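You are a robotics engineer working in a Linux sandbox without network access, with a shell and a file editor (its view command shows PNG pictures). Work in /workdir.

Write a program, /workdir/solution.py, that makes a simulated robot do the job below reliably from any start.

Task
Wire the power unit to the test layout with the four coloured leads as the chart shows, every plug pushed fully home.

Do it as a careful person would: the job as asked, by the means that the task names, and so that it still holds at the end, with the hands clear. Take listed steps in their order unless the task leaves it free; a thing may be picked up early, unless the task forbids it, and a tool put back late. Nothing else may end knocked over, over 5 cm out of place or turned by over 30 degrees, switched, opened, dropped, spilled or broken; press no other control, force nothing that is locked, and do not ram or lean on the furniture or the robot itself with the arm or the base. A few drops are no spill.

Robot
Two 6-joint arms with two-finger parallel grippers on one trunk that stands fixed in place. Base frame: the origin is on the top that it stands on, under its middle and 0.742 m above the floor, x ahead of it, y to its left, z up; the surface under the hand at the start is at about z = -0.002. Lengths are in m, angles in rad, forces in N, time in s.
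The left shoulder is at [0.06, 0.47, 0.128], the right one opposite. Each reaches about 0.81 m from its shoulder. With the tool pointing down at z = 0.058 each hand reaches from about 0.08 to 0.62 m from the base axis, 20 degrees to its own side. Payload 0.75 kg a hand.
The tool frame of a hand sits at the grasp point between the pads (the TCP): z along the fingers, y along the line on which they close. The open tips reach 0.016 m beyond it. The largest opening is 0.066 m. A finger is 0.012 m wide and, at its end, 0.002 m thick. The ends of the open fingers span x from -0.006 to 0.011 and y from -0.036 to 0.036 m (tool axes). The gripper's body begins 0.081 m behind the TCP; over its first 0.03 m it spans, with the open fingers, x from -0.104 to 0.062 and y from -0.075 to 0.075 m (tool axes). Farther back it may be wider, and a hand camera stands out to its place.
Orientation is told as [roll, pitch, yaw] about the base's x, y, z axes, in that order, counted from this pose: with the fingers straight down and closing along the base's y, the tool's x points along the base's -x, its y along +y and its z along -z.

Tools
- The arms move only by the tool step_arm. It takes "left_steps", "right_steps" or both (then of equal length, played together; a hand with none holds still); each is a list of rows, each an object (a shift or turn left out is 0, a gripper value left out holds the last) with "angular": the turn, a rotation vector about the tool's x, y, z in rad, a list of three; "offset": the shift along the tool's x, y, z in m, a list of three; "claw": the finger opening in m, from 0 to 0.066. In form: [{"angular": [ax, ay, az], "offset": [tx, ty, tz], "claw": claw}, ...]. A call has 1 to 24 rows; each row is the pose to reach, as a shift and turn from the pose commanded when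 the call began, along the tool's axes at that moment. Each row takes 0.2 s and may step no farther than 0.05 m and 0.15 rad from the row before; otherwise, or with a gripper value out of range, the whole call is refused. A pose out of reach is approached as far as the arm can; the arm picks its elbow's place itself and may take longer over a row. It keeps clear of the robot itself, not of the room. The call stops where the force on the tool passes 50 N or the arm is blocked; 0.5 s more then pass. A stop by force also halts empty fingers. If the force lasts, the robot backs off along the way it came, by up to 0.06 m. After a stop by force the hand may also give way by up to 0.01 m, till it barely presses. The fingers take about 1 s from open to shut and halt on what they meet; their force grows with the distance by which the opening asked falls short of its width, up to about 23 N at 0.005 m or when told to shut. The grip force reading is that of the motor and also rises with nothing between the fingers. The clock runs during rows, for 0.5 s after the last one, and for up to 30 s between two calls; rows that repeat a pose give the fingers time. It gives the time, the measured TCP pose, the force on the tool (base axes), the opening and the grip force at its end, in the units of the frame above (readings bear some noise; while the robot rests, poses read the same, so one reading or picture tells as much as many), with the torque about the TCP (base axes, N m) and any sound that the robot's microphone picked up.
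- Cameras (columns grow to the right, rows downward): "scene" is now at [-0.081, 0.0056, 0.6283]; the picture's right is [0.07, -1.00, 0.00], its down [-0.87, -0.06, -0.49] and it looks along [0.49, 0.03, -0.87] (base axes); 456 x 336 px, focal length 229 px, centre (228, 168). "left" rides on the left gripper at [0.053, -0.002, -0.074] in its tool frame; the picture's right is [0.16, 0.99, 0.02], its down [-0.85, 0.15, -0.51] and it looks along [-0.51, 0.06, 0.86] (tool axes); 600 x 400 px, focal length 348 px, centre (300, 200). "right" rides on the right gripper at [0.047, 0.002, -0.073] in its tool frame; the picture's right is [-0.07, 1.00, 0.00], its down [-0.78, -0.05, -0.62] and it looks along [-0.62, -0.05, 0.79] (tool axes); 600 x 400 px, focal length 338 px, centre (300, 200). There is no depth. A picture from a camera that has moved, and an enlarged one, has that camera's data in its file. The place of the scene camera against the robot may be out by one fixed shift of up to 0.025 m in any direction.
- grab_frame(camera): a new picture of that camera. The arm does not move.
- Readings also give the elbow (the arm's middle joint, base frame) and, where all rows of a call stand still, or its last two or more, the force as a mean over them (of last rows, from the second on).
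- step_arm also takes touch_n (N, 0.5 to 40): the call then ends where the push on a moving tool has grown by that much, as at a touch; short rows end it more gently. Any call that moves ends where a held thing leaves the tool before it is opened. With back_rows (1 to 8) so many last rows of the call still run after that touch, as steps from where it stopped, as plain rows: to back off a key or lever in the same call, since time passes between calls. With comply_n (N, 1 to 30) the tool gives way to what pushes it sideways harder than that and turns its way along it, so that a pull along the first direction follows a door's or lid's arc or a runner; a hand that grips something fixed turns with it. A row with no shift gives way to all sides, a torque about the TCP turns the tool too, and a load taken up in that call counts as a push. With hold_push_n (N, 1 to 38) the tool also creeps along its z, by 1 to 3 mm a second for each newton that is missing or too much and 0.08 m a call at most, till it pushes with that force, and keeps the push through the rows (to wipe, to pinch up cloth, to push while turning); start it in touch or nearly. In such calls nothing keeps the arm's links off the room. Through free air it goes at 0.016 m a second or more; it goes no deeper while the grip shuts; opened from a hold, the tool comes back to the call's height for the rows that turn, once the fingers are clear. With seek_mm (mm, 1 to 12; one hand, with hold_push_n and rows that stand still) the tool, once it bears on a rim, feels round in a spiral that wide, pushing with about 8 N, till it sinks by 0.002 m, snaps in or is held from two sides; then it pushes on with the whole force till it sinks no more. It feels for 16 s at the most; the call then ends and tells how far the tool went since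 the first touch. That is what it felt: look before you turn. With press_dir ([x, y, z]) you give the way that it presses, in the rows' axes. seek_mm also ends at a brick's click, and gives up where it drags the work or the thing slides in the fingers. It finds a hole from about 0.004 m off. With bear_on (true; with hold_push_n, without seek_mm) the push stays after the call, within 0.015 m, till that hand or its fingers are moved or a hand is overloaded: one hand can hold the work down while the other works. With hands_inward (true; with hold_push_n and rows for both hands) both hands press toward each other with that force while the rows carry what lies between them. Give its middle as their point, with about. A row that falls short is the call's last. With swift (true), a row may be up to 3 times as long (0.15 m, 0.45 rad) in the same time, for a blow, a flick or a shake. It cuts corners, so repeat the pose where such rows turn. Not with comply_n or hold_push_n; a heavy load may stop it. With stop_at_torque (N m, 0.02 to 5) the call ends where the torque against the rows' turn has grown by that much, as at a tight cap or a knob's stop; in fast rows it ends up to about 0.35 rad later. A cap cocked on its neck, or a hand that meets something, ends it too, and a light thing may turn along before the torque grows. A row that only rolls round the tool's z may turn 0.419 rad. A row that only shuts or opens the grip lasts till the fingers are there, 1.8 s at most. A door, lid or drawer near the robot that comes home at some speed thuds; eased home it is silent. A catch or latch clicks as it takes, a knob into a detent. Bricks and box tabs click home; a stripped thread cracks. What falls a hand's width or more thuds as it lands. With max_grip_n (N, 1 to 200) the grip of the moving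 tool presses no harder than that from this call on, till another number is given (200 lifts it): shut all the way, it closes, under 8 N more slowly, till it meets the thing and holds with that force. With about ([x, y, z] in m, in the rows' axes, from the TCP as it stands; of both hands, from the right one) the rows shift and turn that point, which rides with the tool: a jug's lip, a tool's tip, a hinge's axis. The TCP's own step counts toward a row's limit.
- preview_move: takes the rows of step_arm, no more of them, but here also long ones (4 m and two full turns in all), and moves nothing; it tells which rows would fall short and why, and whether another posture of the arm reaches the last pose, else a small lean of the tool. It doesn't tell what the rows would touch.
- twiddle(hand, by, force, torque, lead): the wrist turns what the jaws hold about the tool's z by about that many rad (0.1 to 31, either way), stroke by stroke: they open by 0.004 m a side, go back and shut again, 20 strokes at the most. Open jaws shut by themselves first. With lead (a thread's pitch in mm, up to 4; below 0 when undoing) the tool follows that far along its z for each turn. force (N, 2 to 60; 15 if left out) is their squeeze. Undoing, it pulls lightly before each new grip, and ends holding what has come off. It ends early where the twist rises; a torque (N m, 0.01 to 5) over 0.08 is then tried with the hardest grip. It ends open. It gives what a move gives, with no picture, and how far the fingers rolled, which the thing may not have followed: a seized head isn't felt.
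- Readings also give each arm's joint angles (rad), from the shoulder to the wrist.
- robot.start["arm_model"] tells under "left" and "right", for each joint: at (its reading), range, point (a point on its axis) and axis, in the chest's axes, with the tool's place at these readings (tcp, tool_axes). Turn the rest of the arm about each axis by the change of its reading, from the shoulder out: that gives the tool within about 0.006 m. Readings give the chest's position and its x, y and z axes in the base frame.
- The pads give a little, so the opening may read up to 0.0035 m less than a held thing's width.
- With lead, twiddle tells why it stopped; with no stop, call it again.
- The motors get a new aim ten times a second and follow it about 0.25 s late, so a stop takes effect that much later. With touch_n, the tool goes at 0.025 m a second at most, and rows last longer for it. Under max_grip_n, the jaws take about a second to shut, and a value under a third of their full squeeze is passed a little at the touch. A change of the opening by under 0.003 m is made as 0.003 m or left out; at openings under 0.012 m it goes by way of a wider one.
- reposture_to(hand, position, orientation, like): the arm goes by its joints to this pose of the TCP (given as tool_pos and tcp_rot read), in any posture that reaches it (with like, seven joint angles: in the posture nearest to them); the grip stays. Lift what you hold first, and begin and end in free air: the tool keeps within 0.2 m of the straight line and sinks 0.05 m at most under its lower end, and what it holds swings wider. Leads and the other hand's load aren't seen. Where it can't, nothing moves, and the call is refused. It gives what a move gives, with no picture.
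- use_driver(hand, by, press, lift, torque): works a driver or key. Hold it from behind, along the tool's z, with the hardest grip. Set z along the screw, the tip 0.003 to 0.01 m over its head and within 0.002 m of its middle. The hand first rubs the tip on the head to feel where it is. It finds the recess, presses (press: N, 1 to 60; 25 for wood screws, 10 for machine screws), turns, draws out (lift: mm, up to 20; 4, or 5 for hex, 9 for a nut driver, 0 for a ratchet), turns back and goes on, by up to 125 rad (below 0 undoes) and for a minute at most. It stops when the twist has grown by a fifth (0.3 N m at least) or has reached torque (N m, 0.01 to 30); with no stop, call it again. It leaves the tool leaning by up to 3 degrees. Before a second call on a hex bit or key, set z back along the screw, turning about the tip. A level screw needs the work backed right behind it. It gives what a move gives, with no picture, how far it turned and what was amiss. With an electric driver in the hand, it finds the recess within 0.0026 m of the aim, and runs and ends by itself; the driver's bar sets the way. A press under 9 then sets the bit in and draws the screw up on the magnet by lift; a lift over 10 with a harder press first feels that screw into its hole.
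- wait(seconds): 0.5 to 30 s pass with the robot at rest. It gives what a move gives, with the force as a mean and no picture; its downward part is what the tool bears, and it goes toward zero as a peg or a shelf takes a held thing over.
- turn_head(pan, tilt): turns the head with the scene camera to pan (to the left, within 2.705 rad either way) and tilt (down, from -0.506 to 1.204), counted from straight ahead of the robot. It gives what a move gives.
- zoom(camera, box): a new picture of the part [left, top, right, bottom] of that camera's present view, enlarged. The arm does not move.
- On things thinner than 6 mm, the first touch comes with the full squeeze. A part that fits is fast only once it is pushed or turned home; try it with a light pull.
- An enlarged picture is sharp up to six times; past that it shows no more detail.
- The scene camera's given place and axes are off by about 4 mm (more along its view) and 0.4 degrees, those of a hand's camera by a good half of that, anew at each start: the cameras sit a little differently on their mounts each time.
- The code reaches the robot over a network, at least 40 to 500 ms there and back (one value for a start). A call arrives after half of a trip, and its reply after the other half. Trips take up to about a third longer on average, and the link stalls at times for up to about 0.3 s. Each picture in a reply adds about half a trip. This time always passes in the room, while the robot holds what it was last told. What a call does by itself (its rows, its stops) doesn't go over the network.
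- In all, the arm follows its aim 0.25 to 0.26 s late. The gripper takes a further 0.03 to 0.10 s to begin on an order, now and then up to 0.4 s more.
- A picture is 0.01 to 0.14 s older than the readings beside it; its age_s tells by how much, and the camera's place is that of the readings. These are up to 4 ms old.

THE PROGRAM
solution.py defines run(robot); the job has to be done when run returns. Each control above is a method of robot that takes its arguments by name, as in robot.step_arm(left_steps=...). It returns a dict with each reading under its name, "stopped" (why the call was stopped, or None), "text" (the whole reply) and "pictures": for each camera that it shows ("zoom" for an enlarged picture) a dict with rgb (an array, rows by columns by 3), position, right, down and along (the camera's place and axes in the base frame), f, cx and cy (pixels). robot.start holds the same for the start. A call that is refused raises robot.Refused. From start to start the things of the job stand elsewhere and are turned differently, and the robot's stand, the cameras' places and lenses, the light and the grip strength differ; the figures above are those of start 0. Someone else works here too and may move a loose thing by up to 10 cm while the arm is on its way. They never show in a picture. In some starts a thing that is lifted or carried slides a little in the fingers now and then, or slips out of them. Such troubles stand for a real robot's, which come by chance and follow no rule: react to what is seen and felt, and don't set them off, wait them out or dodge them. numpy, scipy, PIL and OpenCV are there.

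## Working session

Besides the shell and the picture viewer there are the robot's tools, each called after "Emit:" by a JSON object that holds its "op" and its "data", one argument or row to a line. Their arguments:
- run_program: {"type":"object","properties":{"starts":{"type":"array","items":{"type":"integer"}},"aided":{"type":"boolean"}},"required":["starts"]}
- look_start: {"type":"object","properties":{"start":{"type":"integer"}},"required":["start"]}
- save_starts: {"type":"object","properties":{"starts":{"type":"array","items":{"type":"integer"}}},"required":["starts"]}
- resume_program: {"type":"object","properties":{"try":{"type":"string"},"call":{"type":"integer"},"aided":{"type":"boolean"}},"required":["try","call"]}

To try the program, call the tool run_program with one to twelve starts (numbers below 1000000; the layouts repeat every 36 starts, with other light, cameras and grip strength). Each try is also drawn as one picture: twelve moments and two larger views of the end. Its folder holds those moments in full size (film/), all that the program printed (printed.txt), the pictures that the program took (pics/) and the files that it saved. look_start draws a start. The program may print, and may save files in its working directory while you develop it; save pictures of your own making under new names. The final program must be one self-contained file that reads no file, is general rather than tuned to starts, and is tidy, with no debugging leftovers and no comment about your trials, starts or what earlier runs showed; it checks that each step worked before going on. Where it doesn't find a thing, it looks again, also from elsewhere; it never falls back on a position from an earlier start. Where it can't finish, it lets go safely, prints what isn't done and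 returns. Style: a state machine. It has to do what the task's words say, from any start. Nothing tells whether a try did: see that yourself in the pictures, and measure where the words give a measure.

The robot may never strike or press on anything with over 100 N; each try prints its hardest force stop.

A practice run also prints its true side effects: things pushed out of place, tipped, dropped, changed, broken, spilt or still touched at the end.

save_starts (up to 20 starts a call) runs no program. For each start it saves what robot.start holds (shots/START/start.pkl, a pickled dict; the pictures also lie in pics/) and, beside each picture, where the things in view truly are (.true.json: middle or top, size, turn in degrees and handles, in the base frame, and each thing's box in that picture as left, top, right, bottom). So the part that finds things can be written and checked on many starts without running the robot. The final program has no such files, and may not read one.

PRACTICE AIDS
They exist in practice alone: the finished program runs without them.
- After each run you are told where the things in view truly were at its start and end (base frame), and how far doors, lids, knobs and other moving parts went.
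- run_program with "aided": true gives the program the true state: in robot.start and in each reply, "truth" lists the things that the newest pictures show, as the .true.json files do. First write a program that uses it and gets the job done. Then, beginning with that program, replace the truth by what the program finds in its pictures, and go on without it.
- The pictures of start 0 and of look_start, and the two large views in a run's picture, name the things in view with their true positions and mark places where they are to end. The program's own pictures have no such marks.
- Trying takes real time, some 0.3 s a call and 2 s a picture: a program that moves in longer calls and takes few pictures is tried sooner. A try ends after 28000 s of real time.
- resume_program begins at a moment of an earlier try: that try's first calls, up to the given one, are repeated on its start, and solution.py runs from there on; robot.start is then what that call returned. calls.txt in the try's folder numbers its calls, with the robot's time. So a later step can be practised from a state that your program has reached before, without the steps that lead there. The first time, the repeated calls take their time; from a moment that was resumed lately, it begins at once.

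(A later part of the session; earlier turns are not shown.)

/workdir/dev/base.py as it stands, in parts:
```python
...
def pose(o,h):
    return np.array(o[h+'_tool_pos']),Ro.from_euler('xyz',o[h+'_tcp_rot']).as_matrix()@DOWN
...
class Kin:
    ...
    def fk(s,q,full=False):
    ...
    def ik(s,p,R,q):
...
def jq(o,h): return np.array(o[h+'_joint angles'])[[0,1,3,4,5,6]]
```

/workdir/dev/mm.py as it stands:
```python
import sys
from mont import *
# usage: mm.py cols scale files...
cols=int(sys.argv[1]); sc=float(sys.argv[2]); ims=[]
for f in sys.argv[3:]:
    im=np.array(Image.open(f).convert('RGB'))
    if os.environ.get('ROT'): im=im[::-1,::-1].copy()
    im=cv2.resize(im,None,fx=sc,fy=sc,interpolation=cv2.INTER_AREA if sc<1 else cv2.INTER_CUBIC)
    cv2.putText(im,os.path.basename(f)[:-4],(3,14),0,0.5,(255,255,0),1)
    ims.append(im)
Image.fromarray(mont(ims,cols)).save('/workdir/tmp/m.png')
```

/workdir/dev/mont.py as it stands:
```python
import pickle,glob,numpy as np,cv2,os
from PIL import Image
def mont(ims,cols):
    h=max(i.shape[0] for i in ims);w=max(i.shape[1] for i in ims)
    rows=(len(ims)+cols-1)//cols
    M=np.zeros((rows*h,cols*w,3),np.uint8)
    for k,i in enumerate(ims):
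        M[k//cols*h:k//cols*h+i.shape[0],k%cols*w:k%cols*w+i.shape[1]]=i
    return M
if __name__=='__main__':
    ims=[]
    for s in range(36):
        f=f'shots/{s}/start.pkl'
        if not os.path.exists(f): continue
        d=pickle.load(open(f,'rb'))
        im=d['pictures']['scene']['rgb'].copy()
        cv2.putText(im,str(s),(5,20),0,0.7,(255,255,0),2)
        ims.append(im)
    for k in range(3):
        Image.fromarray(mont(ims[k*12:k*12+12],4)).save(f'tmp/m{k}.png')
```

View /workdir/runs/005_start10/film.png

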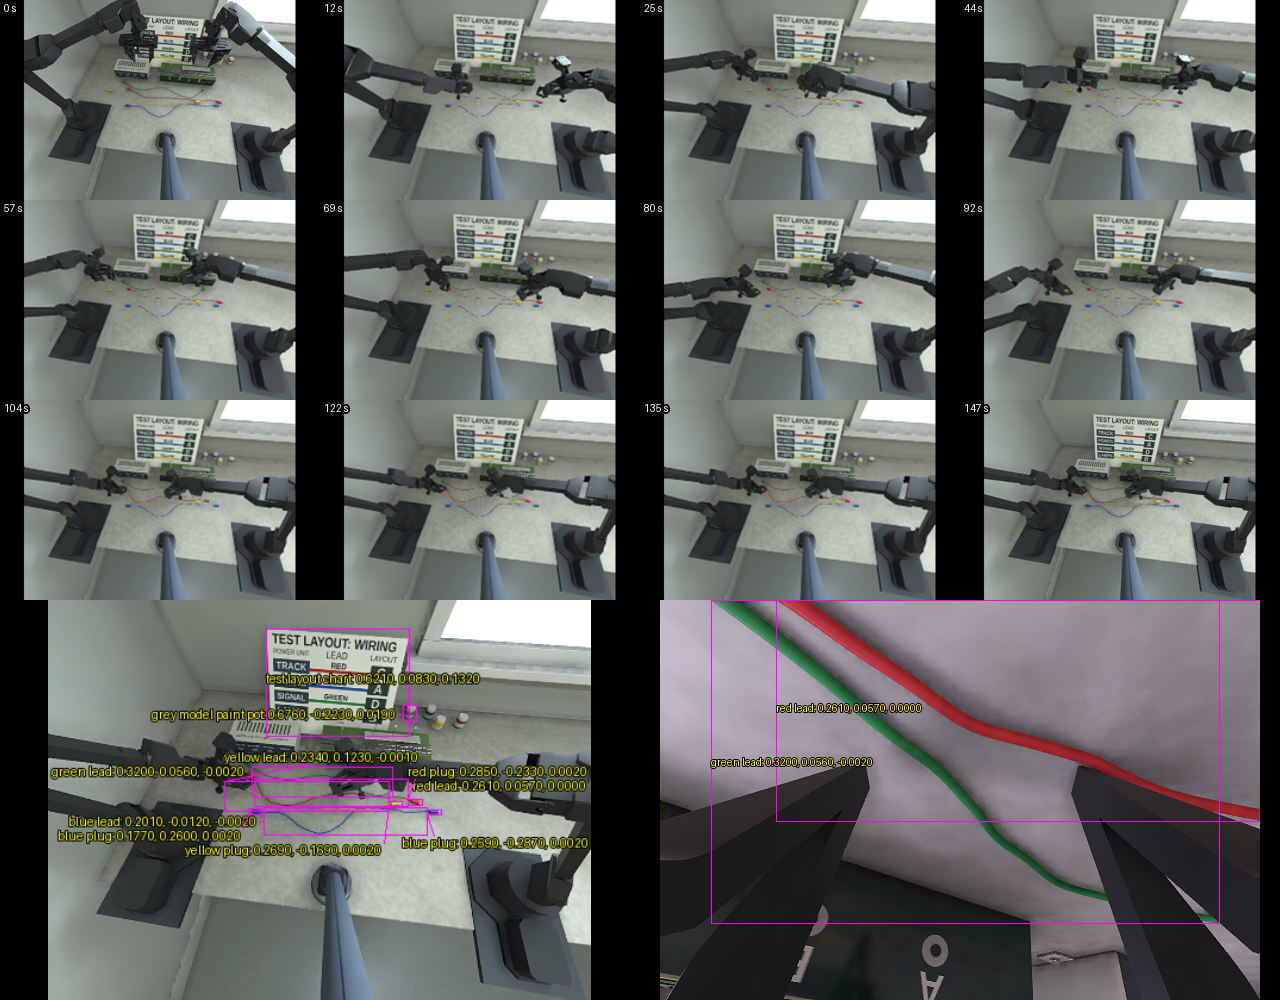

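```bash
cd /workdir && for s in 0 24; do grep -B2 -A2 "stopped stopped" runs/005_start$s/printed.txt | cut -c1-260; done; python3 -c "
import pickle
L=pickle.load(open('runs/005_start10/log.pkl','rb'))
print(L[76][2]['text'])
print(L[73][2]['text'])
ks=set()
for l in L[:-1]: ks|=set(l[2].keys())
print(ks)
"; python3 dev/mm.py 3 1.3 runs/005_start0/pics/*zoom.png runs/005_start24/pics/*zoom.png; ls runs/005_start0/pics | wc -l
```

```text
1 step_arm real 1.3 t 2.1 stopped stopped in row 8 (left hand): the arm was blocked (upper arm on something outside); the commanded pose is now the measured one []
    left cmd [0.2359 0.3028 0.1933] err mm [ 0.2 -8.9 -1.3] deg [0.24 1.26 1.55] F [-1.4, 0.6, -1.8] w 0.0659 0.2 q [0.951, -0.459, 0.0, 2.155, -0.215, 1.309, 0.641]
    right cmd [ 0.265  -0.1912  0.1414] err mm [-0.6  3.1  5.5] deg [-0.17  1.49 -0.31] F [-0.7, -1.4, -1.1] w 0.0659 0.0 q [1.178, -0.068, 0.0, 1.988, -0.456, 1.164, 1.531]
--
8 grab_frame real 0.5 t None stopped None ['left']
9 grab_frame real 0.5 t None stopped None ['right']
10 step_arm real 0.8 t 8.9 stopped stopped in row 3 (left hand): the arm was blocked (upper arm on something outside); the commanded pose is now the measured one []
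    left cmd [0.2705 0.1895 0.0781] err mm [ 16.1 199.9  20.7] deg [ -0.47  -2.46 -23.13] F [4.9, 1.7, -1.1] w 0.0659 0.1 q [0.374, -0.644, 0.0, 2.681, -0.073, 0.552, 0.082]
    right cmd [ 0.2486 -0.2539  0.1792] err mm [-14.4 170.6 -17.1] deg [ 2.28 -0.08  4.15] F [-0.1, -2.6, 0.0] w 0.0659 0.0 q [1.215, 0.042, 0.0, 1.78, -0.171, 1.016, 0.84]
--
56 grab_frame real 0.6 t None stopped None ['left']
57 grab_frame real 0.5 t None stopped None ['right']
58 step_arm real 0.9 t 49.8 stopped stopped in row 5 (left hand): the arm was blocked (upper arm on something outside); the commanded pose is now the measured one []
    left cmd [0.2411 0.191  0.1398] err mm [ 49.9 124.5  84.9] deg [ -9.45  11.87 -24.25] F [-0.4, -0.9, -0.2] w 0.0659 0.1 q [0.538, -0.548, 0.0, 2.15, 0.082, 1.11, 0.045]
    right cmd [ 0.3076 -0.2099  0.1573] err mm [ 38.5 129.9 -41.2] deg [-6.8  20.2  32.16] F [-1.5, -2.6, -0.3] w 0.0659 0.1 q [0.883, 0.319, 0.0, 1.539, 0.152, 1.061, -0.323]
t: 79.9
left_tool_pos: [0.2422, 0.3391, 0.0759]
left_tcp_rot: [0.022, -0.564, -0.597]
left_force: [0.9, -1.0, -0.6]
left_torque: [0.0, 0.04, 0.07]
left_grip_width: 0.066
left_grasp_force: 0.0
left_joint angles: [0.686, -0.665, 0.0, 2.782, -0.154, 0.469, 0.211]
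left_elbow: [-0.0469, 0.5569, 0.401]
right_tool_pos: [0.3191, -0.1298, 0.1163]
right_tcp_rot: [-0.099, -0.051, 0.426]
right_force: [-2.0, -1.4, 0.3]
right_torque: [-0.02, -0.01, -0.04]
right_grip_width: 0.066
right_grasp_force: 0.1
right_joint angles: [0.972, 0.284, 0.0, 1.571, -0.115, 1.299, 0.579]
right_elbow: [0.14, -0.353, 0.3989]
left joints allow a turn about the tool's z of: [3.142, -2.793]
right joints allow a turn about the tool's z of: [2.443, -3.491]
the left upper arm leant on something, up to 22 N
chest position: [-0.0001, 0.0, 0.1282]
chest axes: [[1.0, -0.0001, 0.0], [0.0001, 1.0, 0.0], [0.0, 0.0, 1.0]]
head pan, tilt: [0.15, 1.087]
stops so far: 1
stopped in row 3 (left hand): the arm was blocked; the commanded pose is now the measured one
t: 77.8
left_tool_pos: [0.2404, 0.3413, 0.0753]
left_tcp_rot: [0.033, -0.583, -0.661]
left_force: [1.9, -0.5, 0.6]
left_mean force: [1.16, -0.56, 0.02]
left_torque: [0.0, 0.03, 0.02]
left_grip_width: 0.066
left_grasp_force: 0.0
left_joint angles: [0.635, -0.689, 0.0, 2.805, -0.042, 0.443, 0.014]
left_elbow: [-0.0571, 0.5561, 0.3971]
right_tool_pos: [0.3229, -0.1231, 0.1166]
right_tcp_rot: [-0.097, -0.04, 0.475]
right_force: [-1.4, -2.1, -0.5]
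right_mean force: [-1.21, -2.17, -0.25]
right_torque: [0.05, -0.05, -0.03]
right_grip_width: 0.066
right_grasp_force: 0.1
right_joint angles: [0.97, 0.309, 0.0, 1.532, -0.108, 1.314, 0.525]
right_elbow: [0.144, -0.3479, 0.3959]
left joints allow a turn about the tool's z of: [2.967, -2.967]
right joints allow a turn about the tool's z of: [2.443, -3.491]
chest position: [-0.0001, 0.0, 0.1282]
chest axes: [[1.0, 0.0, 0.0], [0.0, 1.0, 0.0], [0.0, 0.0, 1.0]]
head pan, tilt: [0.15, 1.087]
{'left_mean force', 'arm_model', 'right_force', 'stops so far', 'stopped in row 3 (left hand)', '2.07 times; it has an f, cx and cy of its own', 'the left upper arm leant on something, up to 22 N', 'left_elbow', 'chest position', 'stopped in row 5 (left hand)', 'left_joint angles', 'right_joint angles', "left joints allow a turn about the tool's z of", 'the left upper arm leant on something, up to 6 N', 'left_grasp_force', 'right_torque', 'right_mean force', 'right_elbow', "right joints allow a turn about the tool's z of", '2.40 times; it has an f, cx and cy of its own', 'right_grip_width', 'left_force', 'right_tcp_rot', 'left_tool_pos', 'right_tool_pos', 'chest axes', 'taken', 'left_torque', 'right_grasp_force', 't', 'pictures', 'stopped', 'text', 'left_tcp_rot', 'head pan, tilt', 'left_grip_width'}
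232
```

View /workdir/tmp/m.png

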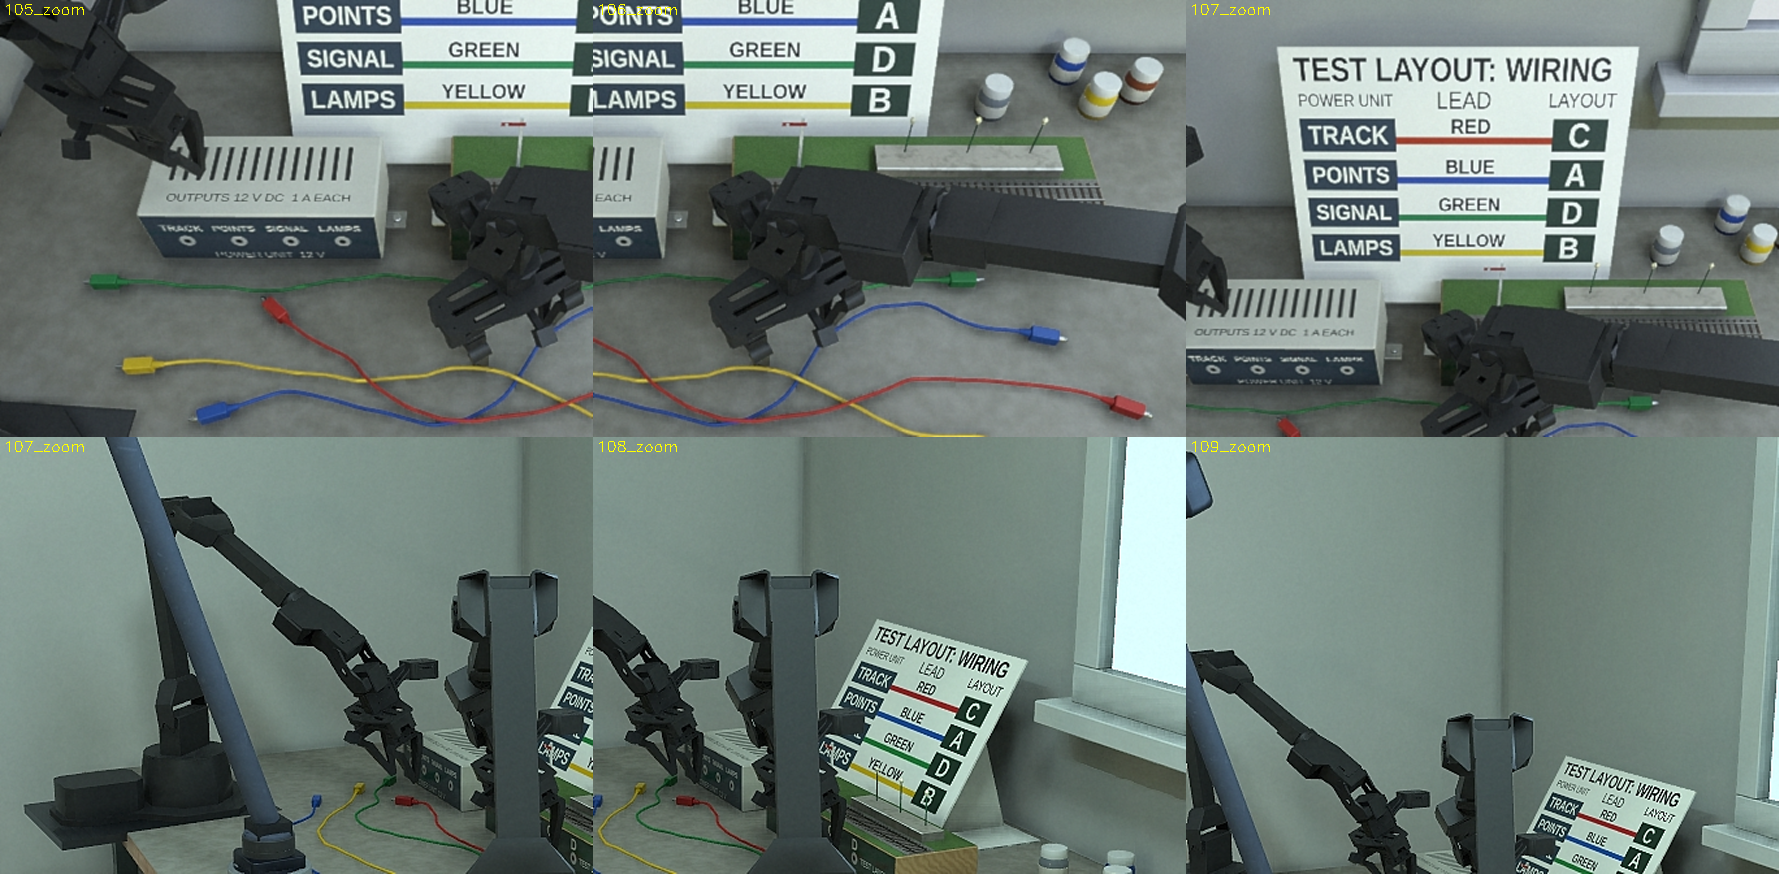

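```bash
cd /workdir && cat > dev/sfm.py <<'E'
import sys,cv2
sys.path.insert(0,'dev')
from base import *
from scipy.optimize import least_squares
from scipy.sparse import lil_matrix
def load(run,upto=999):
    L=pickle.load(open(run+'/log.pkl','rb'))
    V=[];last=L[0][2]
    for i,(n,k,o) in enumerate(L[:-1]):
        if i>upto:break
        if n=='step_arm': last=o
        for c,p in o.get('pictures',{}).items():
            if c in('left','right'):
                V.append(dict(i=i,h=c,im=p['rgb'],f=p['f'],C=np.array(p['position']),R=Ro.from_matrix(np.array([p['right'],p['down'],p['along']]).T).as_matrix(),q=jq(last,c),tcp=pose(last,c),F=last[c+'_force']))
    return L,V
def tracks(V):
    sift=cv2.SIFT_create(1500,contrastThreshold=0.02)
    for h in('left','right'):
        A=np.array([v['im'].mean(2) for v in V if v['h']==h])
        fm=cv2.dilate((np.percentile(A,85,axis=0)<75).astype(np.uint8),np.ones((15,15)))
        for v in V:
            if v['h']==h:
                k,d=sift.detectAndCompute(cv2.cvtColor(v['im'],cv2.COLOR_RGB2GRAY),(1-fm))
                v['x']=(np.array([a.pt for a in k])+0.25-[300,200])/v['f'];v['d']=d
    par={}
    def find(a):
        while par.setdefault(a,a)!=a: a=par[a]
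        return a
    bf=cv2.BFMatcher()
    for a in range(len(V)):
        for b in range(a):
            m=[x for x,y in bf.knnMatch(V[a]['d'],V[b]['d'],k=2) if x.distance<0.65*y.distance]
            if len(m)<12: continue
            xa=V[a]['x'][[x.queryIdx for x in m]];xb=V[b]['x'][[x.trainIdx for x in m]]
            E,ok=cv2.findEssentialMat(xa,xb,np.eye(3),cv2.RANSAC,0.999,0.7/330)
            if ok is None or ok.sum()<12: continue
            for x,o in zip(m,ok[:,0]):
                if o: par[find((a,x.queryIdx))]=find((b,x.trainIdx))
    T={}
    for a in list(par): T.setdefault(find(a),[]).append(a)
    out=[];X=[]
    for t in T.values():
        if len(t)<3 or len({a for a,_ in t})<len(t): continue
        D=np.array([V[a]['R']@np.r_[V[a]['x'][j],1] for a,j in t]);D/=np.linalg.norm(D,axis=1)[:,None]
        C=np.array([V[a]['C'] for a,_ in t])
        M=np.eye(3)-D[:,:,None]*D[:,None,:]
        x0=C[0]+D[0]*0.3
        x=np.linalg.solve(M.sum(0)+0.003*np.eye(3),(M@C[:,:,None]).sum(0)[:,0]+0.003*x0)
        e=np.linalg.norm((M@(x-C)[:,:,None])[:,:,0],axis=1)/np.maximum(((x-C)*D).sum(1),1e-4)
        if e.max()<0.15 and ((x-C)*D).sum(1).min()>0.08: out.append(t);X.append(x)
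    return out,np.array(X)
def ba(V,T,X):
    vi=np.array([a for t in T for a,_ in t]);pi=np.array([k for k,t in enumerate(T) for _ in t]);x=np.array([V[a]['x'][j] for t in T for a,j in t])
    R0=np.array([v['R'] for v in V]);C0=np.array([v['C'] for v in V]);n=len(V)
    R=R0.copy();C=C0.copy();X=X.copy();X0=X.copy()
    import scipy.sparse as sp, scipy.sparse.linalg as sl
    def sk(v):
        S=np.zeros(v.shape+(3,));S[:,0,1]=-v[:,2];S[:,0,2]=v[:,1];S[:,1,0]=v[:,2];S[:,1,2]=-v[:,0];S[:,2,0]=-v[:,1];S[:,2,1]=v[:,0];return S
    for it in range(60):
        d=X[pi]-C[vi];Rt=R[vi].transpose(0,2,1);c=(Rt@d[:,:,None])[:,:,0];z=np.maximum(c[:,2],0.02)
        r=(c[:,:2]/z[:,None]-x)*330
        P=np.zeros((len(x),2,3));P[:,0,0]=P[:,1,1]=1/z;P[:,:,2]=-c[:,:2]/z[:,None]**2;P*=330
        s=max(0.5,20*0.8**it);e=np.linalg.norm(r,axis=1);w=1/np.sqrt(1+(e/s)**2)/0.4
        JX=P@Rt*w[:,None,None];JC=np.concatenate([JX@sk(d),-JX],2)
        rows=np.arange(2*len(x)).reshape(-1,2,1)
        J=sp.coo_matrix((np.concatenate([JC,JX],2).ravel(),(np.broadcast_to(rows,(len(x),2,9)).ravel(),np.broadcast_to(np.concatenate([vi[:,None]*6+np.arange(6),6*n+pi[:,None]*3+np.arange(3)],1)[:,None,:],(len(x),2,9)).ravel())),shape=(2*len(x),6*n+3*len(X))).tocsr()
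        pw=np.r_[np.tile([1/0.2**2]*3+[1/0.006**2]*3,n),np.full(3*len(X),1/0.2**2)]
        pr=np.r_[np.c_[Ro.from_matrix(R@R0.transpose(0,2,1)).as_rotvec(),C-C0].ravel(),(X-X0).ravel()]
        dx=sl.spsolve((J.T@J+sp.diags(pw+np.r_[np.zeros(6*n),np.full(3*len(X),300)])).tocsc(),-(J.T@(r*w[:,None]).ravel()+pw*pr))
        dc=dx[:6*n].reshape(n,6);R=Ro.from_rotvec(dc[:,:3]).as_matrix()@R;C+=dc[:,3:];X+=dx[6*n:].reshape(-1,3)
    print('median err',np.median(e))
    for k,v in enumerate(V):
        v['Rt']=R[k];v['Ct']=C[k];v['n']=int(((vi==k)&(e<1)).sum())
    return X
if __name__=='__main__':
    run=sys.argv[1]
    L,V=load(run,int(sys.argv[2]))
    T,X=tracks(V);print(len(T))
    X=ba(V,T,X)
    np.set_printoptions(precision=2,suppress=True,linewidth=200)
    for h in('left','right'):
        for v in V:
            if v['h']==h and v['n']>25:
                dR=v['Rt']@v['R'].T
                tcp=v['Ct']+dR@(v['tcp'][0]-v['C'])
                print(h[0],v['i'],v['n'],'rot',np.degrees(Ro.from_matrix(dR).as_rotvec()),'tool',v['tcp'][1].T@np.degrees(Ro.from_matrix(dR).as_rotvec()),'tcp',np.round((tcp-v['tcp'][0])*1000,1),v['q'])
    pickle.dump(([{k:x for k,x in v.items() if k not in('im','d')} for v in V],X),open(run+'/sfm.pkl','wb'))
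E
time python3 dev/sfm.py runs/005_start24 999
```

```text
1535
median err 0.22848853692345805
l 0 93 rot [-1.88 -1.37  1.3 ] tool [ 1.9  -1.36 -1.29] tcp [ 5.9 -1.3  3.1] [ 0.55 -0.17  1.62 -0.    1.71  0.55]
l 2 159 rot [-3.19 -0.65  0.62] tool [ 2.46 -1.67 -1.46] tcp [-0.9 -2.5  3.8] [ 0.93 -0.5   2.18 -0.22  1.29  0.59]
l 5 86 rot [-2.95 -0.4   1.11] tool [ 1.99 -1.96 -1.5 ] tcp [-0.2 -2.6  4.9] [ 0.82 -0.35  2.28  0.01  0.94  0.29]
l 8 145 rot [-1.3  -0.98  1.91] tool [-0.7  -1.56 -1.83] tcp [4.3 9.2 2.5] [-0.04 -0.66  2.68  0.56  0.73 -1.04]
l 11 107 rot [-3.56  0.53 -0.05] tool [ 3.1   0.77 -1.67] tcp [-6.8 -6.2  0.9] [ 1.19  0.02  2.17 -0.65  0.92  1.64]
l 14 202 rot [-3.46 -0.16  0.65] tool [ 2.46 -1.73 -1.84] tcp [-2.3 -3.9  6.5] [ 0.9  -0.3   2.16 -0.18  0.83  0.54]
l 17 65 rot [-2.73 -0.74  0.98] tool [ 2.61 -0.37 -1.42] tcp [ 1.5 -3.1  3.3] [ 0.83 -0.2   2.03 -0.11  1.16  1.04]
l 20 108 rot [-3.55 -0.6   0.04] tool [ 2.92 -0.86 -1.93] tcp [ 0.2 -2.2  1.2] [ 0.61 -0.53  2.71 -0.62  0.59  0.97]
l 23 48 rot [-2.3  -1.34  1.13] tool [ 1.34 -2.07 -1.52] tcp [5.  0.4 1.3] [ 0.39 -0.32  2.39 -0.06  0.88  0.02]
l 26 115 rot [-3.24 -0.5   0.58] tool [ 3.   -0.2  -1.43] tcp [-2.7 -5.   2. ] [ 1.08 -0.09  1.91 -0.29  1.32  1.21]
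l 29 133 rot [-1.87 -1.45  1.46] tool [ 0.07 -2.14 -1.78] tcp [4.  6.  3.3] [ 0.13 -0.76  2.77  0.22  0.7  -0.55]
l 32 99 rot [-2.29 -1.14  1.4 ] tool [ 1.55 -1.91 -1.57] tcp [ 3.6 -0.2  2.8] [ 0.5  -0.33  2.32  0.07  0.92  0.18]
l 35 135 rot [-2.74 -1.56  0.64] tool [ 1.66 -2.02 -1.87] tcp [4.3 3.  5.3] [ 0.3  -0.69  2.45 -0.13  0.84  0.16]
l 38 70 rot [-2.74 -1.08  0.92] tool [ 2.41 -1.37 -1.35] tcp [ 0.5 -3.   1.6] [ 0.84 -0.32  2.11 -0.17  1.37  0.71]
l 41 213 rot [-3.74  0.62 -0.23] tool [ 3.28 -0.19 -1.92] tcp [-6.7 -4.   4.7] [ 1.24 -0.36  2.21 -0.59  1.07  1.24]
l 44 73 rot [-3.12 -0.86  0.71] tool [ 2.89 -0.87 -1.38] tcp [ 0.2 -4.3  1.3] [ 0.87 -0.09  2.09 -0.19  0.99  0.97]
l 47 161 rot [-2.89 -1.16  0.86] tool [ 1.16 -2.61 -1.51] tcp [ 0.8 -0.7  3.2] [ 0.68 -0.62  2.27 -0.14  1.3  -0.03]
l 50 117 rot [-3.23 -0.21  0.94] tool [ 2.63 -1.33 -1.65] tcp [-2.3 -2.8  4.6] [ 0.95 -0.47  2.39 -0.11  0.92  0.69]
l 53 51 rot [-1.77 -1.36  1.44] tool [ 1.52 -1.58 -1.49] tcp [6.8 3.4 1.6] [ 0.29 -0.43  2.43  0.1   0.96  0.22]
l 56 213 rot [-3.71  0.33  0.25] tool [ 2.83 -1.43 -1.96] tcp [-4.8 -4.8  6.6] [ 0.98 -0.23  2.23 -0.35  0.64  0.75]
l 59 193 rot [-3.68  0.64 -0.26] tool [ 3.27  0.37 -1.79] tcp [-8.3 -5.1  1.8] [ 1.33 -0.11  2.12 -0.66  1.14  1.51]
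l 62 72 rot [-3.12 -0.24  0.97] tool [ 2.67 -1.36 -1.33] tcp [-3.3 -3.7  4.4] [ 1.03 -0.21  2.1  -0.07  1.1   0.7 ]
l 68 100 rot [-2.3  -1.21  1.18] tool [ 1.98 -1.46 -1.44] tcp [4.3 3.2 4.7] [ 0.48 -0.72  2.31  0.02  1.33  0.43]
l 71 37 rot [-1.91 -1.41  1.46] tool [ 1.24 -1.91 -1.61] tcp [4.1 0.6 0.7] [ 0.43 -0.51  2.53 -0.04  1.05  0.11]
l 74 148 rot [-3.35 -0.51  0.83] tool [ 1.48 -2.4  -2.05] tcp [-0.8  0.3  5.7] [ 0.65 -0.69  2.8  -0.07  0.45  0.04]
l 77 137 rot [-3.41 -0.29  0.36] tool [ 2.93 -0.83 -1.59] tcp [-2.5 -5.2  2.6] [ 1.   -0.2   2.16 -0.4   1.07  0.97]
l 80 210 rot [-2.99 -0.88  0.85] tool [ 2.44 -1.35 -1.63] tcp [1.6 0.5 5.7] [ 0.68 -0.61  2.27 -0.09  1.11  0.59]
l 86 182 rot [-2.05 -1.21  1.53] tool [ 0.43 -2.29 -1.6 ] tcp [4.7 3.2 3.9] [ 0.29 -0.49  2.26  0.22  1.05 -0.39]
l 89 125 rot [-3.01 -0.42  0.91] tool [ 2.73 -0.9  -1.34] tcp [-0.8 -2.5  4.6] [ 0.94 -0.29  2.04 -0.07  1.21  0.83]
l 96 109 rot [-3.46 -0.3   0.4 ] tool [ 3.06 -0.24 -1.67] tcp [-1.  -5.4  0.9] [ 0.84 -0.07  2.31 -0.46  0.69  1.19]
l 99 120 rot [-3.46 -0.29  0.41] tool [ 3.06 -0.23 -1.67] tcp [-0.9 -5.4  1. ] [ 0.84 -0.07  2.31 -0.46  0.7   1.19]
l 102 120 rot [-3.47 -0.29  0.39] tool [ 3.06 -0.27 -1.68] tcp [-1.  -5.5  1. ] [ 0.84 -0.07  2.31 -0.47  0.69  1.19]
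l 105 109 rot [-3.43 -0.33  0.43] tool [ 3.   -0.3  -1.71] tcp [-1.  -5.6  0.9] [ 0.84 -0.07  2.31 -0.47  0.69  1.18]
l 108 97 rot [-3.43 -0.38  0.41] tool [ 3.02 -0.36 -1.68] tcp [-1.1 -5.6  0.7] [ 0.84 -0.07  2.31 -0.47  0.69  1.18]
l 111 107 rot [-3.43 -0.35  0.39] tool [ 3.01 -0.35 -1.69] tcp [-0.7 -5.7  1. ] [ 0.84 -0.07  2.31 -0.48  0.68  1.18]
l 114 111 rot [-3.43 -0.36  0.36] tool [ 3.02 -0.36 -1.66] tcp [-0.9 -5.6  1.1] [ 0.83 -0.07  2.32 -0.48  0.68  1.17]
l 117 83 rot [-3.44 -0.37  0.42] tool [ 3.   -0.39 -1.75] tcp [-0.8 -5.9  1.3] [ 0.83 -0.08  2.32 -0.48  0.67  1.17]
l 120 88 rot [-3.39 -0.41  0.37] tool [ 2.97 -0.44 -1.68] tcp [-0.7 -5.6  0.7] [ 0.82 -0.08  2.33 -0.48  0.67  1.16]
l 123 80 rot [-3.39 -0.44  0.37] tool [ 2.95 -0.49 -1.7 ] tcp [-0.7 -5.7  0.8] [ 0.82 -0.08  2.33 -0.49  0.66  1.16]
l 126 82 rot [-3.42 -0.43  0.34] tool [ 2.98 -0.49 -1.69] tcp [-0.7 -5.7  0.9] [ 0.81 -0.09  2.33 -0.49  0.66  1.15]
l 129 79 rot [-3.46 -0.48  0.3 ] tool [ 3.02 -0.57 -1.69] tcp [-0.2 -5.5  0.6] [ 0.8  -0.1   2.34 -0.5   0.65  1.14]
l 132 63 rot [-3.44 -0.44  0.35] tool [ 2.98 -0.5  -1.72] tcp [-0.4 -5.8  0.9] [ 0.8  -0.1   2.34 -0.5   0.65  1.15]
l 135 73 rot [-3.42 -0.45  0.37] tool [ 2.97 -0.48 -1.72] tcp [-0.5 -5.7  0.6] [ 0.81 -0.1   2.34 -0.49  0.66  1.15]
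l 138 86 rot [-3.43 -0.41  0.35] tool [ 2.99 -0.46 -1.7 ] tcp [-0.5 -5.5  0.6] [ 0.81 -0.1   2.34 -0.49  0.66  1.15]
l 141 92 rot [-3.45 -0.37  0.35] tool [ 3.03 -0.38 -1.69] tcp [-0.7 -5.7  0.7] [ 0.81 -0.09  2.34 -0.49  0.67  1.16]
l 144 89 rot [-3.43 -0.39  0.37] tool [ 3.   -0.39 -1.7 ] tcp [-0.6 -5.5  0.6] [ 0.82 -0.09  2.33 -0.49  0.67  1.17]
l 147 89 rot [-3.46 -0.3   0.35] tool [ 3.05 -0.29 -1.68] tcp [-0.7 -5.6  0.8] [ 0.82 -0.08  2.33 -0.48  0.68  1.18]
l 150 104 rot [-3.46 -0.37  0.36] tool [ 3.05 -0.35 -1.68] tcp [-0.7 -5.5  0.7] [ 0.83 -0.08  2.33 -0.48  0.68  1.18]
l 153 101 rot [-3.48 -0.29  0.36] tool [ 3.07 -0.26 -1.68] tcp [-0.8 -5.6  0.7] [ 0.83 -0.07  2.32 -0.48  0.68  1.18]
l 156 107 rot [-3.46 -0.31  0.39] tool [ 3.05 -0.27 -1.69] tcp [-1.1 -5.7  0.8] [ 0.84 -0.07  2.32 -0.47  0.69  1.18]
l 159 99 rot [-3.46 -0.33  0.39] tool [ 3.05 -0.29 -1.69] tcp [-1.  -5.7  0.8] [ 0.84 -0.07  2.32 -0.47  0.69  1.19]
l 162 90 rot [-3.44 -0.33  0.41] tool [ 3.04 -0.27 -1.67] tcp [-0.9 -5.8  0.7] [ 0.84 -0.07  2.31 -0.46  0.69  1.19]
l 165 97 rot [-3.45 -0.34  0.4 ] tool [ 3.06 -0.26 -1.67] tcp [-0.9 -5.6  0.8] [ 0.84 -0.06  2.31 -0.46  0.69  1.19]
l 168 96 rot [-3.48 -0.25  0.41] tool [ 3.09 -0.16 -1.65] tcp [-1.2 -5.9  1.2] [ 0.85 -0.05  2.3  -0.45  0.71  1.2 ]
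r 3 38 rot [-0.61 -0.35 -2.48] tool [ 1.57 -0.42  1.99] tcp [ 1.8 -4.2  1.5] [ 1.19 -0.07  2.04 -0.49  1.14  1.56]
r 6 61 rot [-1.05  0.33 -2.43] tool [1.68 0.17 2.06] tcp [-0.2 -2.4  0.6] [ 1.03 -0.28  2.12 -0.18  1.04  0.99]
r 9 104 rot [-0.89  0.39 -2.39] tool [1.45 0.52 2.07] tcp [ 1.4  2.2 -0.5] [ 1.25  0.11  1.76 -0.23  0.96  0.9 ]
r 12 59 rot [-1.04  0.47 -2.41] tool [1.5  0.69 2.09] tcp [-1.7 -2.5  0.8] [ 0.93 -0.41  2.18 -0.13  1.08  0.59]
r 15 63 rot [-0.76  0.63 -2.4 ] tool [1.32 1.02 1.99] tcp [-2.4 -0.7  2. ] [ 0.99 -0.61  2.37 -0.2   0.9   0.36]
r 18 29 rot [-1.34  0.3  -2.35] tool [1.03 1.15 2.25] tcp [-0.9 -1.  -1. ] [ 0.99  0.11  1.63 -0.05  1.33  0.3 ]
r 21 37 rot [-0.8  -0.35 -2.77] tool [ 1.91 -0.21  2.18] tcp [ 4.8 -2.6 -0.2] [ 1.21  0.5   1.19 -0.48  1.46  1.4 ]
r 27 31 rot [-1.05  0.17 -2.58] tool [1.77 0.59 2.07] tcp [ 0.1 -4.6  2.1] [ 0.95 -0.23  2.04 -0.32  1.18  0.87]
r 30 55 rot [-0.59 -0.21 -2.59] tool [ 1.56 -0.12  2.16] tcp [ 3.7  0.2 -0.5] [ 1.37  0.51  1.28 -0.41  1.31  1.45]
r 33 28 rot [-1.21  0.2  -2.41] tool [1.63 0.29 2.14] tcp [-0.1 -1.9 -1. ] [ 1.13  0.03  1.98 -0.2   1.04  1.15]
r 39 26 rot [-1.38  0.45 -2.11] tool [1.   1.06 2.11] tcp [-3.  -1.3 -2. ] [0.95 0.04 1.96 0.03 1.07 0.31]
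r 42 34 rot [-1.2   0.54 -2.24] tool [1.6  0.47 1.99] tcp [-0.3 -3.2 -0.8] [ 0.89 -0.1   2.03 -0.09  0.97  0.79]
r 48 149 rot [-0.61  0.03 -2.64] tool [1.74 0.17 2.07] tcp [3.2 1.  1.3] [ 1.3   0.09  1.73 -0.45  1.09  1.17]
r 51 69 rot [-0.61 -0.06 -2.47] tool [1.67 0.04 1.92] tcp [ 1.2 -1.7  1.3] [ 1.2  -0.24  2.21 -0.48  0.95  1.23]
r 54 64 rot [-1.05  0.25 -2.39] tool [1.52 0.66 2.03] tcp [ 1.9 -0.5 -2.7] [ 1.03  0.23  1.62 -0.18  1.03  0.65]
r 57 31 rot [-1.08  0.24 -2.15] tool [1.15 1.   1.89] tcp [-1.6 -3.  -1.6] [ 0.97 -0.02  2.11 -0.22  0.97  0.56]
r 60 87 rot [-0.57  0.39 -2.41] tool [1.44 0.96 1.81] tcp [ 0.5 -1.8  1.5] [ 0.98 -0.24  2.18 -0.47  0.77  0.63]
r 63 83 rot [-0.7  -0.09 -2.55] tool [1.51 0.6  2.09] tcp [-0.4 -1.7  1.9] [ 1.2  -0.26  2.13 -0.4   1.15  0.9 ]
r 66 44 rot [-1.02  0.13 -2.36] tool [1.14 1.08 2.04] tcp [-1.2 -1.5 -0.5] [ 1.08 -0.03  1.98 -0.25  1.1   0.53]
r 69 50 rot [-0.91 -0.12 -2.53] tool [1.44 0.65 2.18] tcp [ 2.4  0.9 -2.2] [ 1.26  0.48  1.32 -0.29  1.29  0.86]
r 72 51 rot [-0.78  0.36 -2.29] tool [1.49 0.5  1.88] tcp [ 2.1  2.1 -3.2] [ 1.16  0.27  1.85 -0.36  0.62  0.91]
r 84 34 rot [-1.16  0.27 -2.47] tool [1.55 0.13 2.25] tcp [ 1.4 -2.6 -0.9] [ 1.06  0.12  1.66 -0.12  1.24  1.1 ]
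r 87 65 rot [-0.93  0.   -2.48] tool [1.59 0.18 2.11] tcp [ 2.6 -0.  -1. ] [ 1.27  0.32  1.49 -0.28  1.22  1.19]
r 90 34 rot [-0.96 -0.01 -2.4 ] tool [1.52 0.73 1.97] tcp [-0.9 -3.4 -0.3] [ 0.99 -0.19  2.2  -0.34  0.97  0.71]
r 97 35 rot [-0.38  0.12 -2.26] tool [1.19 0.17 1.95] tcp [ 0.5 -2.4 -2.1] [ 1.15  0.4   1.67 -0.44  0.98  1.38]
r 100 37 rot [-0.38  0.15 -2.33] tool [1.22 0.2  2.01] tcp [ 0.5 -2.3 -2. ] [ 1.15  0.4   1.67 -0.44  0.98  1.38]
r 103 41 rot [-0.28  0.11 -2.16] tool [1.08 0.15 1.89] tcp [ 1.  -2.8 -2.1] [ 1.15  0.4   1.67 -0.45  0.97  1.39]
r 106 36 rot [-0.44  0.04 -2.26] tool [1.27 0.09 1.91] tcp [ 1.1 -2.8 -2.3] [ 1.14  0.4   1.67 -0.45  0.97  1.38]
r 109 31 rot [-0.14  0.55 -2.22] tool [0.97 0.59 1.98] tcp [ 1.  -2.9 -1.4] [ 1.14  0.4   1.67 -0.45  0.97  1.38]
r 115 33 rot [-0.35  0.06 -2.19] tool [1.18 0.11 1.87] tcp [ 1.  -3.2 -1.9] [ 1.13  0.4   1.69 -0.46  0.95  1.37]
r 118 49 rot [-0.35  0.22 -2.19] tool [1.17 0.27 1.87] tcp [ 0.9 -3.2 -2. ] [ 1.13  0.39  1.69 -0.46  0.95  1.37]
r 121 43 rot [-0.42  0.04 -2.21] tool [1.27 0.09 1.86] tcp [ 1.3 -3.2 -2.1] [ 1.13  0.39  1.69 -0.47  0.95  1.37]
r 124 42 rot [-0.45  0.03 -2.2 ] tool [1.29 0.09 1.83] tcp [ 0.9 -3.4 -2. ] [ 1.12  0.39  1.69 -0.47  0.95  1.36]
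r 127 63 rot [-0.25  0.16 -1.99] tool [1.03 0.21 1.72] tcp [ 1.1 -3.8 -1.8] [ 1.12  0.38  1.7  -0.48  0.94  1.36]
r 130 57 rot [-0.4   0.12 -2.01] tool [1.19 0.18 1.67] tcp [ 1.4 -3.6 -1.8] [ 1.11  0.37  1.71 -0.48  0.93  1.35]
r 133 55 rot [-0.43 -0.03 -1.96] tool [1.19 0.02 1.62] tcp [ 1.2 -4.  -2. ] [ 1.11  0.37  1.71 -0.48  0.94  1.36]
r 136 61 rot [-0.39  0.09 -2.03] tool [1.18 0.15 1.7 ] tcp [ 1.2 -3.7 -1.8] [ 1.11  0.37  1.71 -0.48  0.94  1.36]
r 139 74 rot [-0.41  0.16 -2.08] tool [1.21 0.21 1.74] tcp [ 0.8 -3.5 -1.7] [ 1.11  0.37  1.71 -0.47  0.95  1.36]
r 142 65 rot [-0.34  0.2  -2.12] tool [1.16 0.25 1.8 ] tcp [ 0.9 -3.6 -1.5] [ 1.12  0.37  1.71 -0.47  0.95  1.36]
r 145 51 rot [-0.59 -0.02 -2.25] tool [1.44 0.02 1.83] tcp [ 1.  -3.4 -2.1] [ 1.12  0.37  1.7  -0.46  0.95  1.36]
r 148 43 rot [-0.35  0.15 -2.25] tool [1.21 0.21 1.92] tcp [ 0.9 -3.  -1.6] [ 1.13  0.38  1.69 -0.46  0.96  1.37]
r 151 51 rot [-0.45  0.09 -2.3 ] tool [1.32 0.14 1.94] tcp [ 1.  -2.9 -2. ] [ 1.13  0.38  1.69 -0.46  0.96  1.37]
r 154 43 rot [-0.48  0.13 -2.32] tool [1.34 0.18 1.95] tcp [ 0.9 -2.8 -1.7] [ 1.14  0.39  1.68 -0.46  0.97  1.38]
r 157 44 rot [-0.47  0.13 -2.29] tool [1.31 0.17 1.93] tcp [ 0.8 -2.9 -1.9] [ 1.14  0.39  1.68 -0.45  0.97  1.39]
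r 160 44 rot [-0.47  0.12 -2.27] tool [1.3  0.17 1.91] tcp [ 0.9 -3.  -1.9] [ 1.14  0.39  1.68 -0.45  0.97  1.39]
r 163 37 rot [-0.38  0.18 -2.29] tool [1.21 0.22 1.97] tcp [ 0.7 -2.9 -1.8] [ 1.14  0.39  1.68 -0.44  0.97  1.39]
r 166 32 rot [-0.37  0.15 -2.18] tool [1.17 0.2  1.88] tcp [ 0.6 -2.8 -1.9] [ 1.15  0.4   1.68 -0.44  0.97  1.39]
real	2m50.923s
user	2m51.942s
sys	0m6.814s
```

```bash
cd /workdir && cat > dev/fitk.py <<'E'
import sys
sys.path.insert(0,'dev')
from base import *
from scipy.optimize import least_squares
np.set_printoptions(precision=2,suppress=True,linewidth=200)
run=sys.argv[1]
V,X=pickle.load(open(run+'/sfm.pkl','rb'))
L=pickle.load(open(run+'/log.pkl','rb'));st=L[0][2]
K={h:Kin(st,h) for h in('left','right')}
V=[v for v in V if v['n']>35 and v['i']<100]
def grav(k,q):
    p,R,J,A,P=k.fk(q,True)
    ms=[(0.8,(P[1]+P[2])/2,1),(0.7,(P[2]+P[4])/2,2),(0.9,P[4]*0.45+p*0.55,4)]
    t=np.zeros(6)
    for m,c,j in ms:
        for i in range(j+1): t[i]+=np.cross(c-P[i],[0,0,-9.8*m])@A[i]
    return t
for v in V:
    k=K[v['h']];p,R=k.fk(v['q']);v['e']=np.r_[(p-v['tcp'][0])*1000,np.degrees(Ro.from_matrix(R@v['tcp'][1].T).as_rotvec())]
    v['q']=k.ik(*v['tcp'],v['q']);v['g']=grav(k,v['q'])
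    v['mp']=v['tcp'][1].T@(v['C']-v['tcp'][0]);v['mR']=v['tcp'][1].T@v['R']
print('fk err',np.abs([v['e'] for v in V]).max(0))
for h in K: print('mount sd',np.std([v['mp']*1000 for v in V if v['h']==h],0))
for flex,mount in((0,0),(0,1),(1,1)):
    def res(x):
        r=[]
        G=Ro.from_rotvec(x[:3]).as_matrix()
        for v in V:
            y=x[7:25] if v['h']=='left' else x[25:]
            p,R=K[v['h']].fk(v['q']+y[:6]+flex*y[6:12]*v['g'])
            C=p+R@(v['mp']+mount*y[12:15]);Rc=R@Ro.from_rotvec(mount*y[15:18]).as_matrix()@v['mR']
            r+=[(C-(G@(v['Ct']-[0.25,0,0.2])*(1+x[6])+x[3:6]+[0.25,0,0.2]))/0.0005,Ro.from_matrix(Rc@(G@v['Rt']).T).as_rotvec()/0.0015]
        return np.r_[np.concatenate(r),x[7:]/np.tile([0.04]*6+[0.01]*6+[0.002]*3+[0.004]*3,2)]
    s=least_squares(res,np.zeros(43),loss='soft_l1');x=s.x
    r=s.fun[:6*len(V)].reshape(-1,6)*[.5,.5,.5,.086,.086,.086]
    print('flex',flex,'mount',mount,'global',np.degrees(x[:3]),x[3:6]*1000,x[6])
    for h,y in(('left',x[7:25]),('right',x[25:])):
        print('  ',h,'rms',np.sqrt((r[[v['h']==h for v in V]]**2).mean(0)),'dq',np.degrees(y[:6]),'flex',np.degrees(y[6:12]),'m',y[12:15]*1000,np.degrees(y[15:]))
cm=L[-1][2]
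for i,c in cm[-25:]:
    o=L[i][2];s=''
    for h in K:
        q=K[h].ik(*pose(o,h),jq(o,h));qc=K[h].ik(*c[h],q)
        s+=str(np.round((q-qc)*1000,1))+'  '+str(o[h+'_force'])
    print(i,np.round(qc[0],3),s)
E
python3 dev/fitk.py runs/005_start24
```

```text
fk err [0.46 0.87 0.63 0.17 0.1  0.14]
mount sd [0.2  0.21 0.17]
mount sd [0.14 0.16 0.15]
flex 0 mount 0 global [ 0.41 -0.46  0.28] [ 3.58 -5.44 -1.47] -0.010740660655562338
   left rms [0.96 0.57 0.59 0.09 0.09 0.09] dq [ 0.72  0.15 -0.58  0.36 -2.04  2.12] flex [ 0.  0.  0.  0.  0. -0.] m [0. 0. 0.] [ 0. -0.  0.]
   right rms [0.86 1.54 0.74 0.05 0.08 0.09] dq [-0.76  0.42 -0.05 -0.84  0.37  1.7 ] flex [0. 0. 0. 0. 0. 0.] m [0. 0. 0.] [0. 0. 0.]
flex 0 mount 1 global [ 0.52 -0.51  0.46] [ 5.68 -3.76 -1.28] -0.01776290285332121
   left rms [0.32 0.46 0.45 0.06 0.08 0.08] dq [ 0.51  0.06 -0.25  0.33 -2.13  2.09] flex [ 0. -0. -0. -0.  0. -0.] m [-2.77 -1.84 -1.21] [ 0.01 -0.15 -0.  ]
   right rms [0.18 0.25 0.4  0.05 0.06 0.04] dq [-0.41 -0.   -0.39 -0.68  1.07  1.59] flex [-0.  0. -0. -0.  0. -0.] m [-3.98  1.22  6.43] [ 0.02 -0.09 -0.  ]
flex 1 mount 1 global [ 0.51 -0.52  0.46] [ 5.58 -3.97 -0.82] -0.01737400834627561
   left rms [0.33 0.47 0.44 0.05 0.08 0.08] dq [ 0.51  0.04 -0.25  0.29 -2.07  2.12] flex [-0.    0.   -0.01 -0.07 -0.24 -0.  ] m [-2.72 -1.95 -1.51] [ 0.03 -0.11 -0.  ]
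   right rms [0.18 0.24 0.39 0.04 0.06 0.04] dq [-0.4  -0.15 -0.42 -0.73  1.12  1.61] flex [ 0.    0.02  0.01  0.   -0.06 -0.  ] m [-3.99  1.22  6.25] [ 0.01 -0.07 -0.  ]
95 1.154 [ -8.4 -14.2  14.   -4.1  -2.   -8.7]  [-0.7, 1.4, -0.4][-8.   2.  11.2 -9.6  2.3 -8.6]  [-0.6, -2.7, -0.6]
98 1.15 [-3.6 -8.8  6.5  3.9  4.8 -5.8]  [-0.7, 1.7, -0.7][-3.7  6.6  7.  -5.8  6.8 -2.2]  [-0.6, -1.5, 0.1]
101 1.146 [ 1.7 -4.2  2.2 -3.6  2.5 -0. ]  [-0.8, -0.4, 0.2][-0.4 11.5  1.6 -9.1  6.   3.4]  [1.0, 0.7, 0.7]
104 1.142 [ 4.4 -0.1 -2.   0.1  7.   3. ]  [-1.5, -1.0, -0.8][ 1.5 14.6 -1.  -9.8  6.7  2.8]  [-0.2, 1.2, 0.2]
107 1.138 [ 2.7  4.6 -5.9  5.   8.3  1.3]  [-0.5, -0.6, -0.4][ 1.  18.3 -4.5 -5.6  8.8  2.7]  [0.6, 1.4, 0.0]
110 1.134 [ 4.8  7.4 -9.2  1.6  6.   2.6]  [0.6, -2.9, -0.4][  5.3  23.   -1.  -12.8   4.3   7.3]  [0.7, 1.8, -0.5]
113 1.13 [  4.7   7.4 -10.7   6.7  10.9  -0.2]  [1.4, -1.4, -0.5][ 1.6 23.1 -2.9 -8.6  5.6  5.2]  [0.7, 2.2, -0.5]
116 1.126 [ 2.4  6.2 -8.9  4.   5.8 -1.2]  [0.6, -2.1, -0.3][ 1.3 26.8 -7.9 -3.9  9.1  4.5]  [1.0, 3.7, -1.4]
119 1.122 [ -0.9   8.2 -10.    6.    5.9  -5.8]  [0.2, -2.2, -0.2][  4.2  23.5  -2.5 -10.5   4.9   7.2]  [0.8, 2.7, -0.2]
122 1.118 [ 2.3  8.3 -9.2  1.9  2.4 -0.4]  [1.3, -2.0, -0.3][ 1.4 25.7 -5.9 -6.   8.6  5.2]  [0.7, 2.6, -0.3]
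125 1.114 [ 2.6  9.2 -8.2  2.8  2.2  0.4]  [0.1, -1.7, -0.3][  4.5  24.7  -1.4 -11.    4.9   8.6]  [0.6, 2.5, -1.2]
128 1.104 [ -0.2   8.7 -10.6   8.7   5.7  -7.1]  [1.7, -1.3, 0.4][ 4.  26.4 -5.2 -6.1  8.5  5.2]  [1.1, 2.8, 0.3]
131 1.114 [-9.6 -1.4 -1.3 -0.5 -1.6 -7.4]  [-0.5, 0.9, -0.4][ -4.2  17.    5.  -15.4   0.4   9.4]  [1.5, 1.3, 0.3]
134 1.118 [-10.8  -6.4   3.5   5.1  -1.2 -11. ]  [-1.5, -0.4, 0.0][ -3.3  12.7   8.1 -19.6   4.7   7.7]  [-0.6, 0.3, -1.1]
137 1.122 [ -9.5  -7.8   6.8  -2.8  -3.  -11.1]  [-1.6, 2.0, -0.1][ -7.7   9.   10.4 -12.4   5.3   4.2]  [-0.8, -2.1, -0.5]
140 1.126 [-9.1 -4.1  6.1 -2.6  1.9 -3.4]  [-0.5, 0.9, -0.1][ -6.5   5.   13.6 -15.9   1.5   0.7]  [-0.4, -2.2, -0.4]
143 1.13 [-8.2 -6.2  7.3 -5.   2.4 -1.8]  [-1.7, 1.3, -1.4][ -7.4   0.8  14.3 -14.3  -1.3  -0.4]  [-1.1, -3.4, 0.1]
146 1.134 [-8.8 -5.6  6.7 -7.3  1.2 -2.1]  [-0.8, 1.1, -0.2][ -5.8   5.    9.  -15.1   4.2  -4.4]  [-0.6, -1.8, 0.8]
149 1.138 [-10.6  -5.8   6.2  -6.2   1.2  -5.5]  [-1.3, 1.4, 0.7][ -6.5   2.   11.8 -13.7   0.4  -2.3]  [-1.9, -1.6, 0.3]
152 1.142 [ -7.8  -5.    8.1 -12.3  -1.7   1.1]  [-0.8, 2.1, -1.1][ -2.6   4.7   9.1 -19.    8.3   6.4]  [-0.5, -1.7, -0.4]
155 1.146 [-8.1 -7.8  9.1 -8.5 -1.2 -2.4]  [0.4, 2.4, -0.2][ -4.5   2.4  10.4 -14.8   3.8   2.9]  [0.3, -2.1, 0.1]
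158 1.146 [ -7.3  -6.9   8.4 -10.2  -1.5  -0.4]  [-0.8, 0.8, -0.8][ -4.2   2.5  10.2 -14.8   4.    3.1]  [-0.3, -1.4, 0.2]
161 1.15 [-11.5  -4.4   4.1  -1.8   2.3  -7.3]  [-1.3, 1.9, -0.5][-6.   2.  11.  -9.8  4.2  1.5]  [-0.8, -2.2, 0.3]
164 1.154 [-9.4 -3.   4.8 -7.2 -0.4 -2.1]  [-0.2, 2.2, -0.3][ -4.7  -0.8  16.1 -14.7  -0.8  -0.8]  [-0.3, -2.6, 0.4]
167 1.164 [-10.   -7.    7.6  -7.1   2.7  -7.7]  [-0.7, 1.8, 0.7][ -7.2   4.   12.8 -16.1  -0.5   0. ]  [-0.3, -2.1, -0.4]
```

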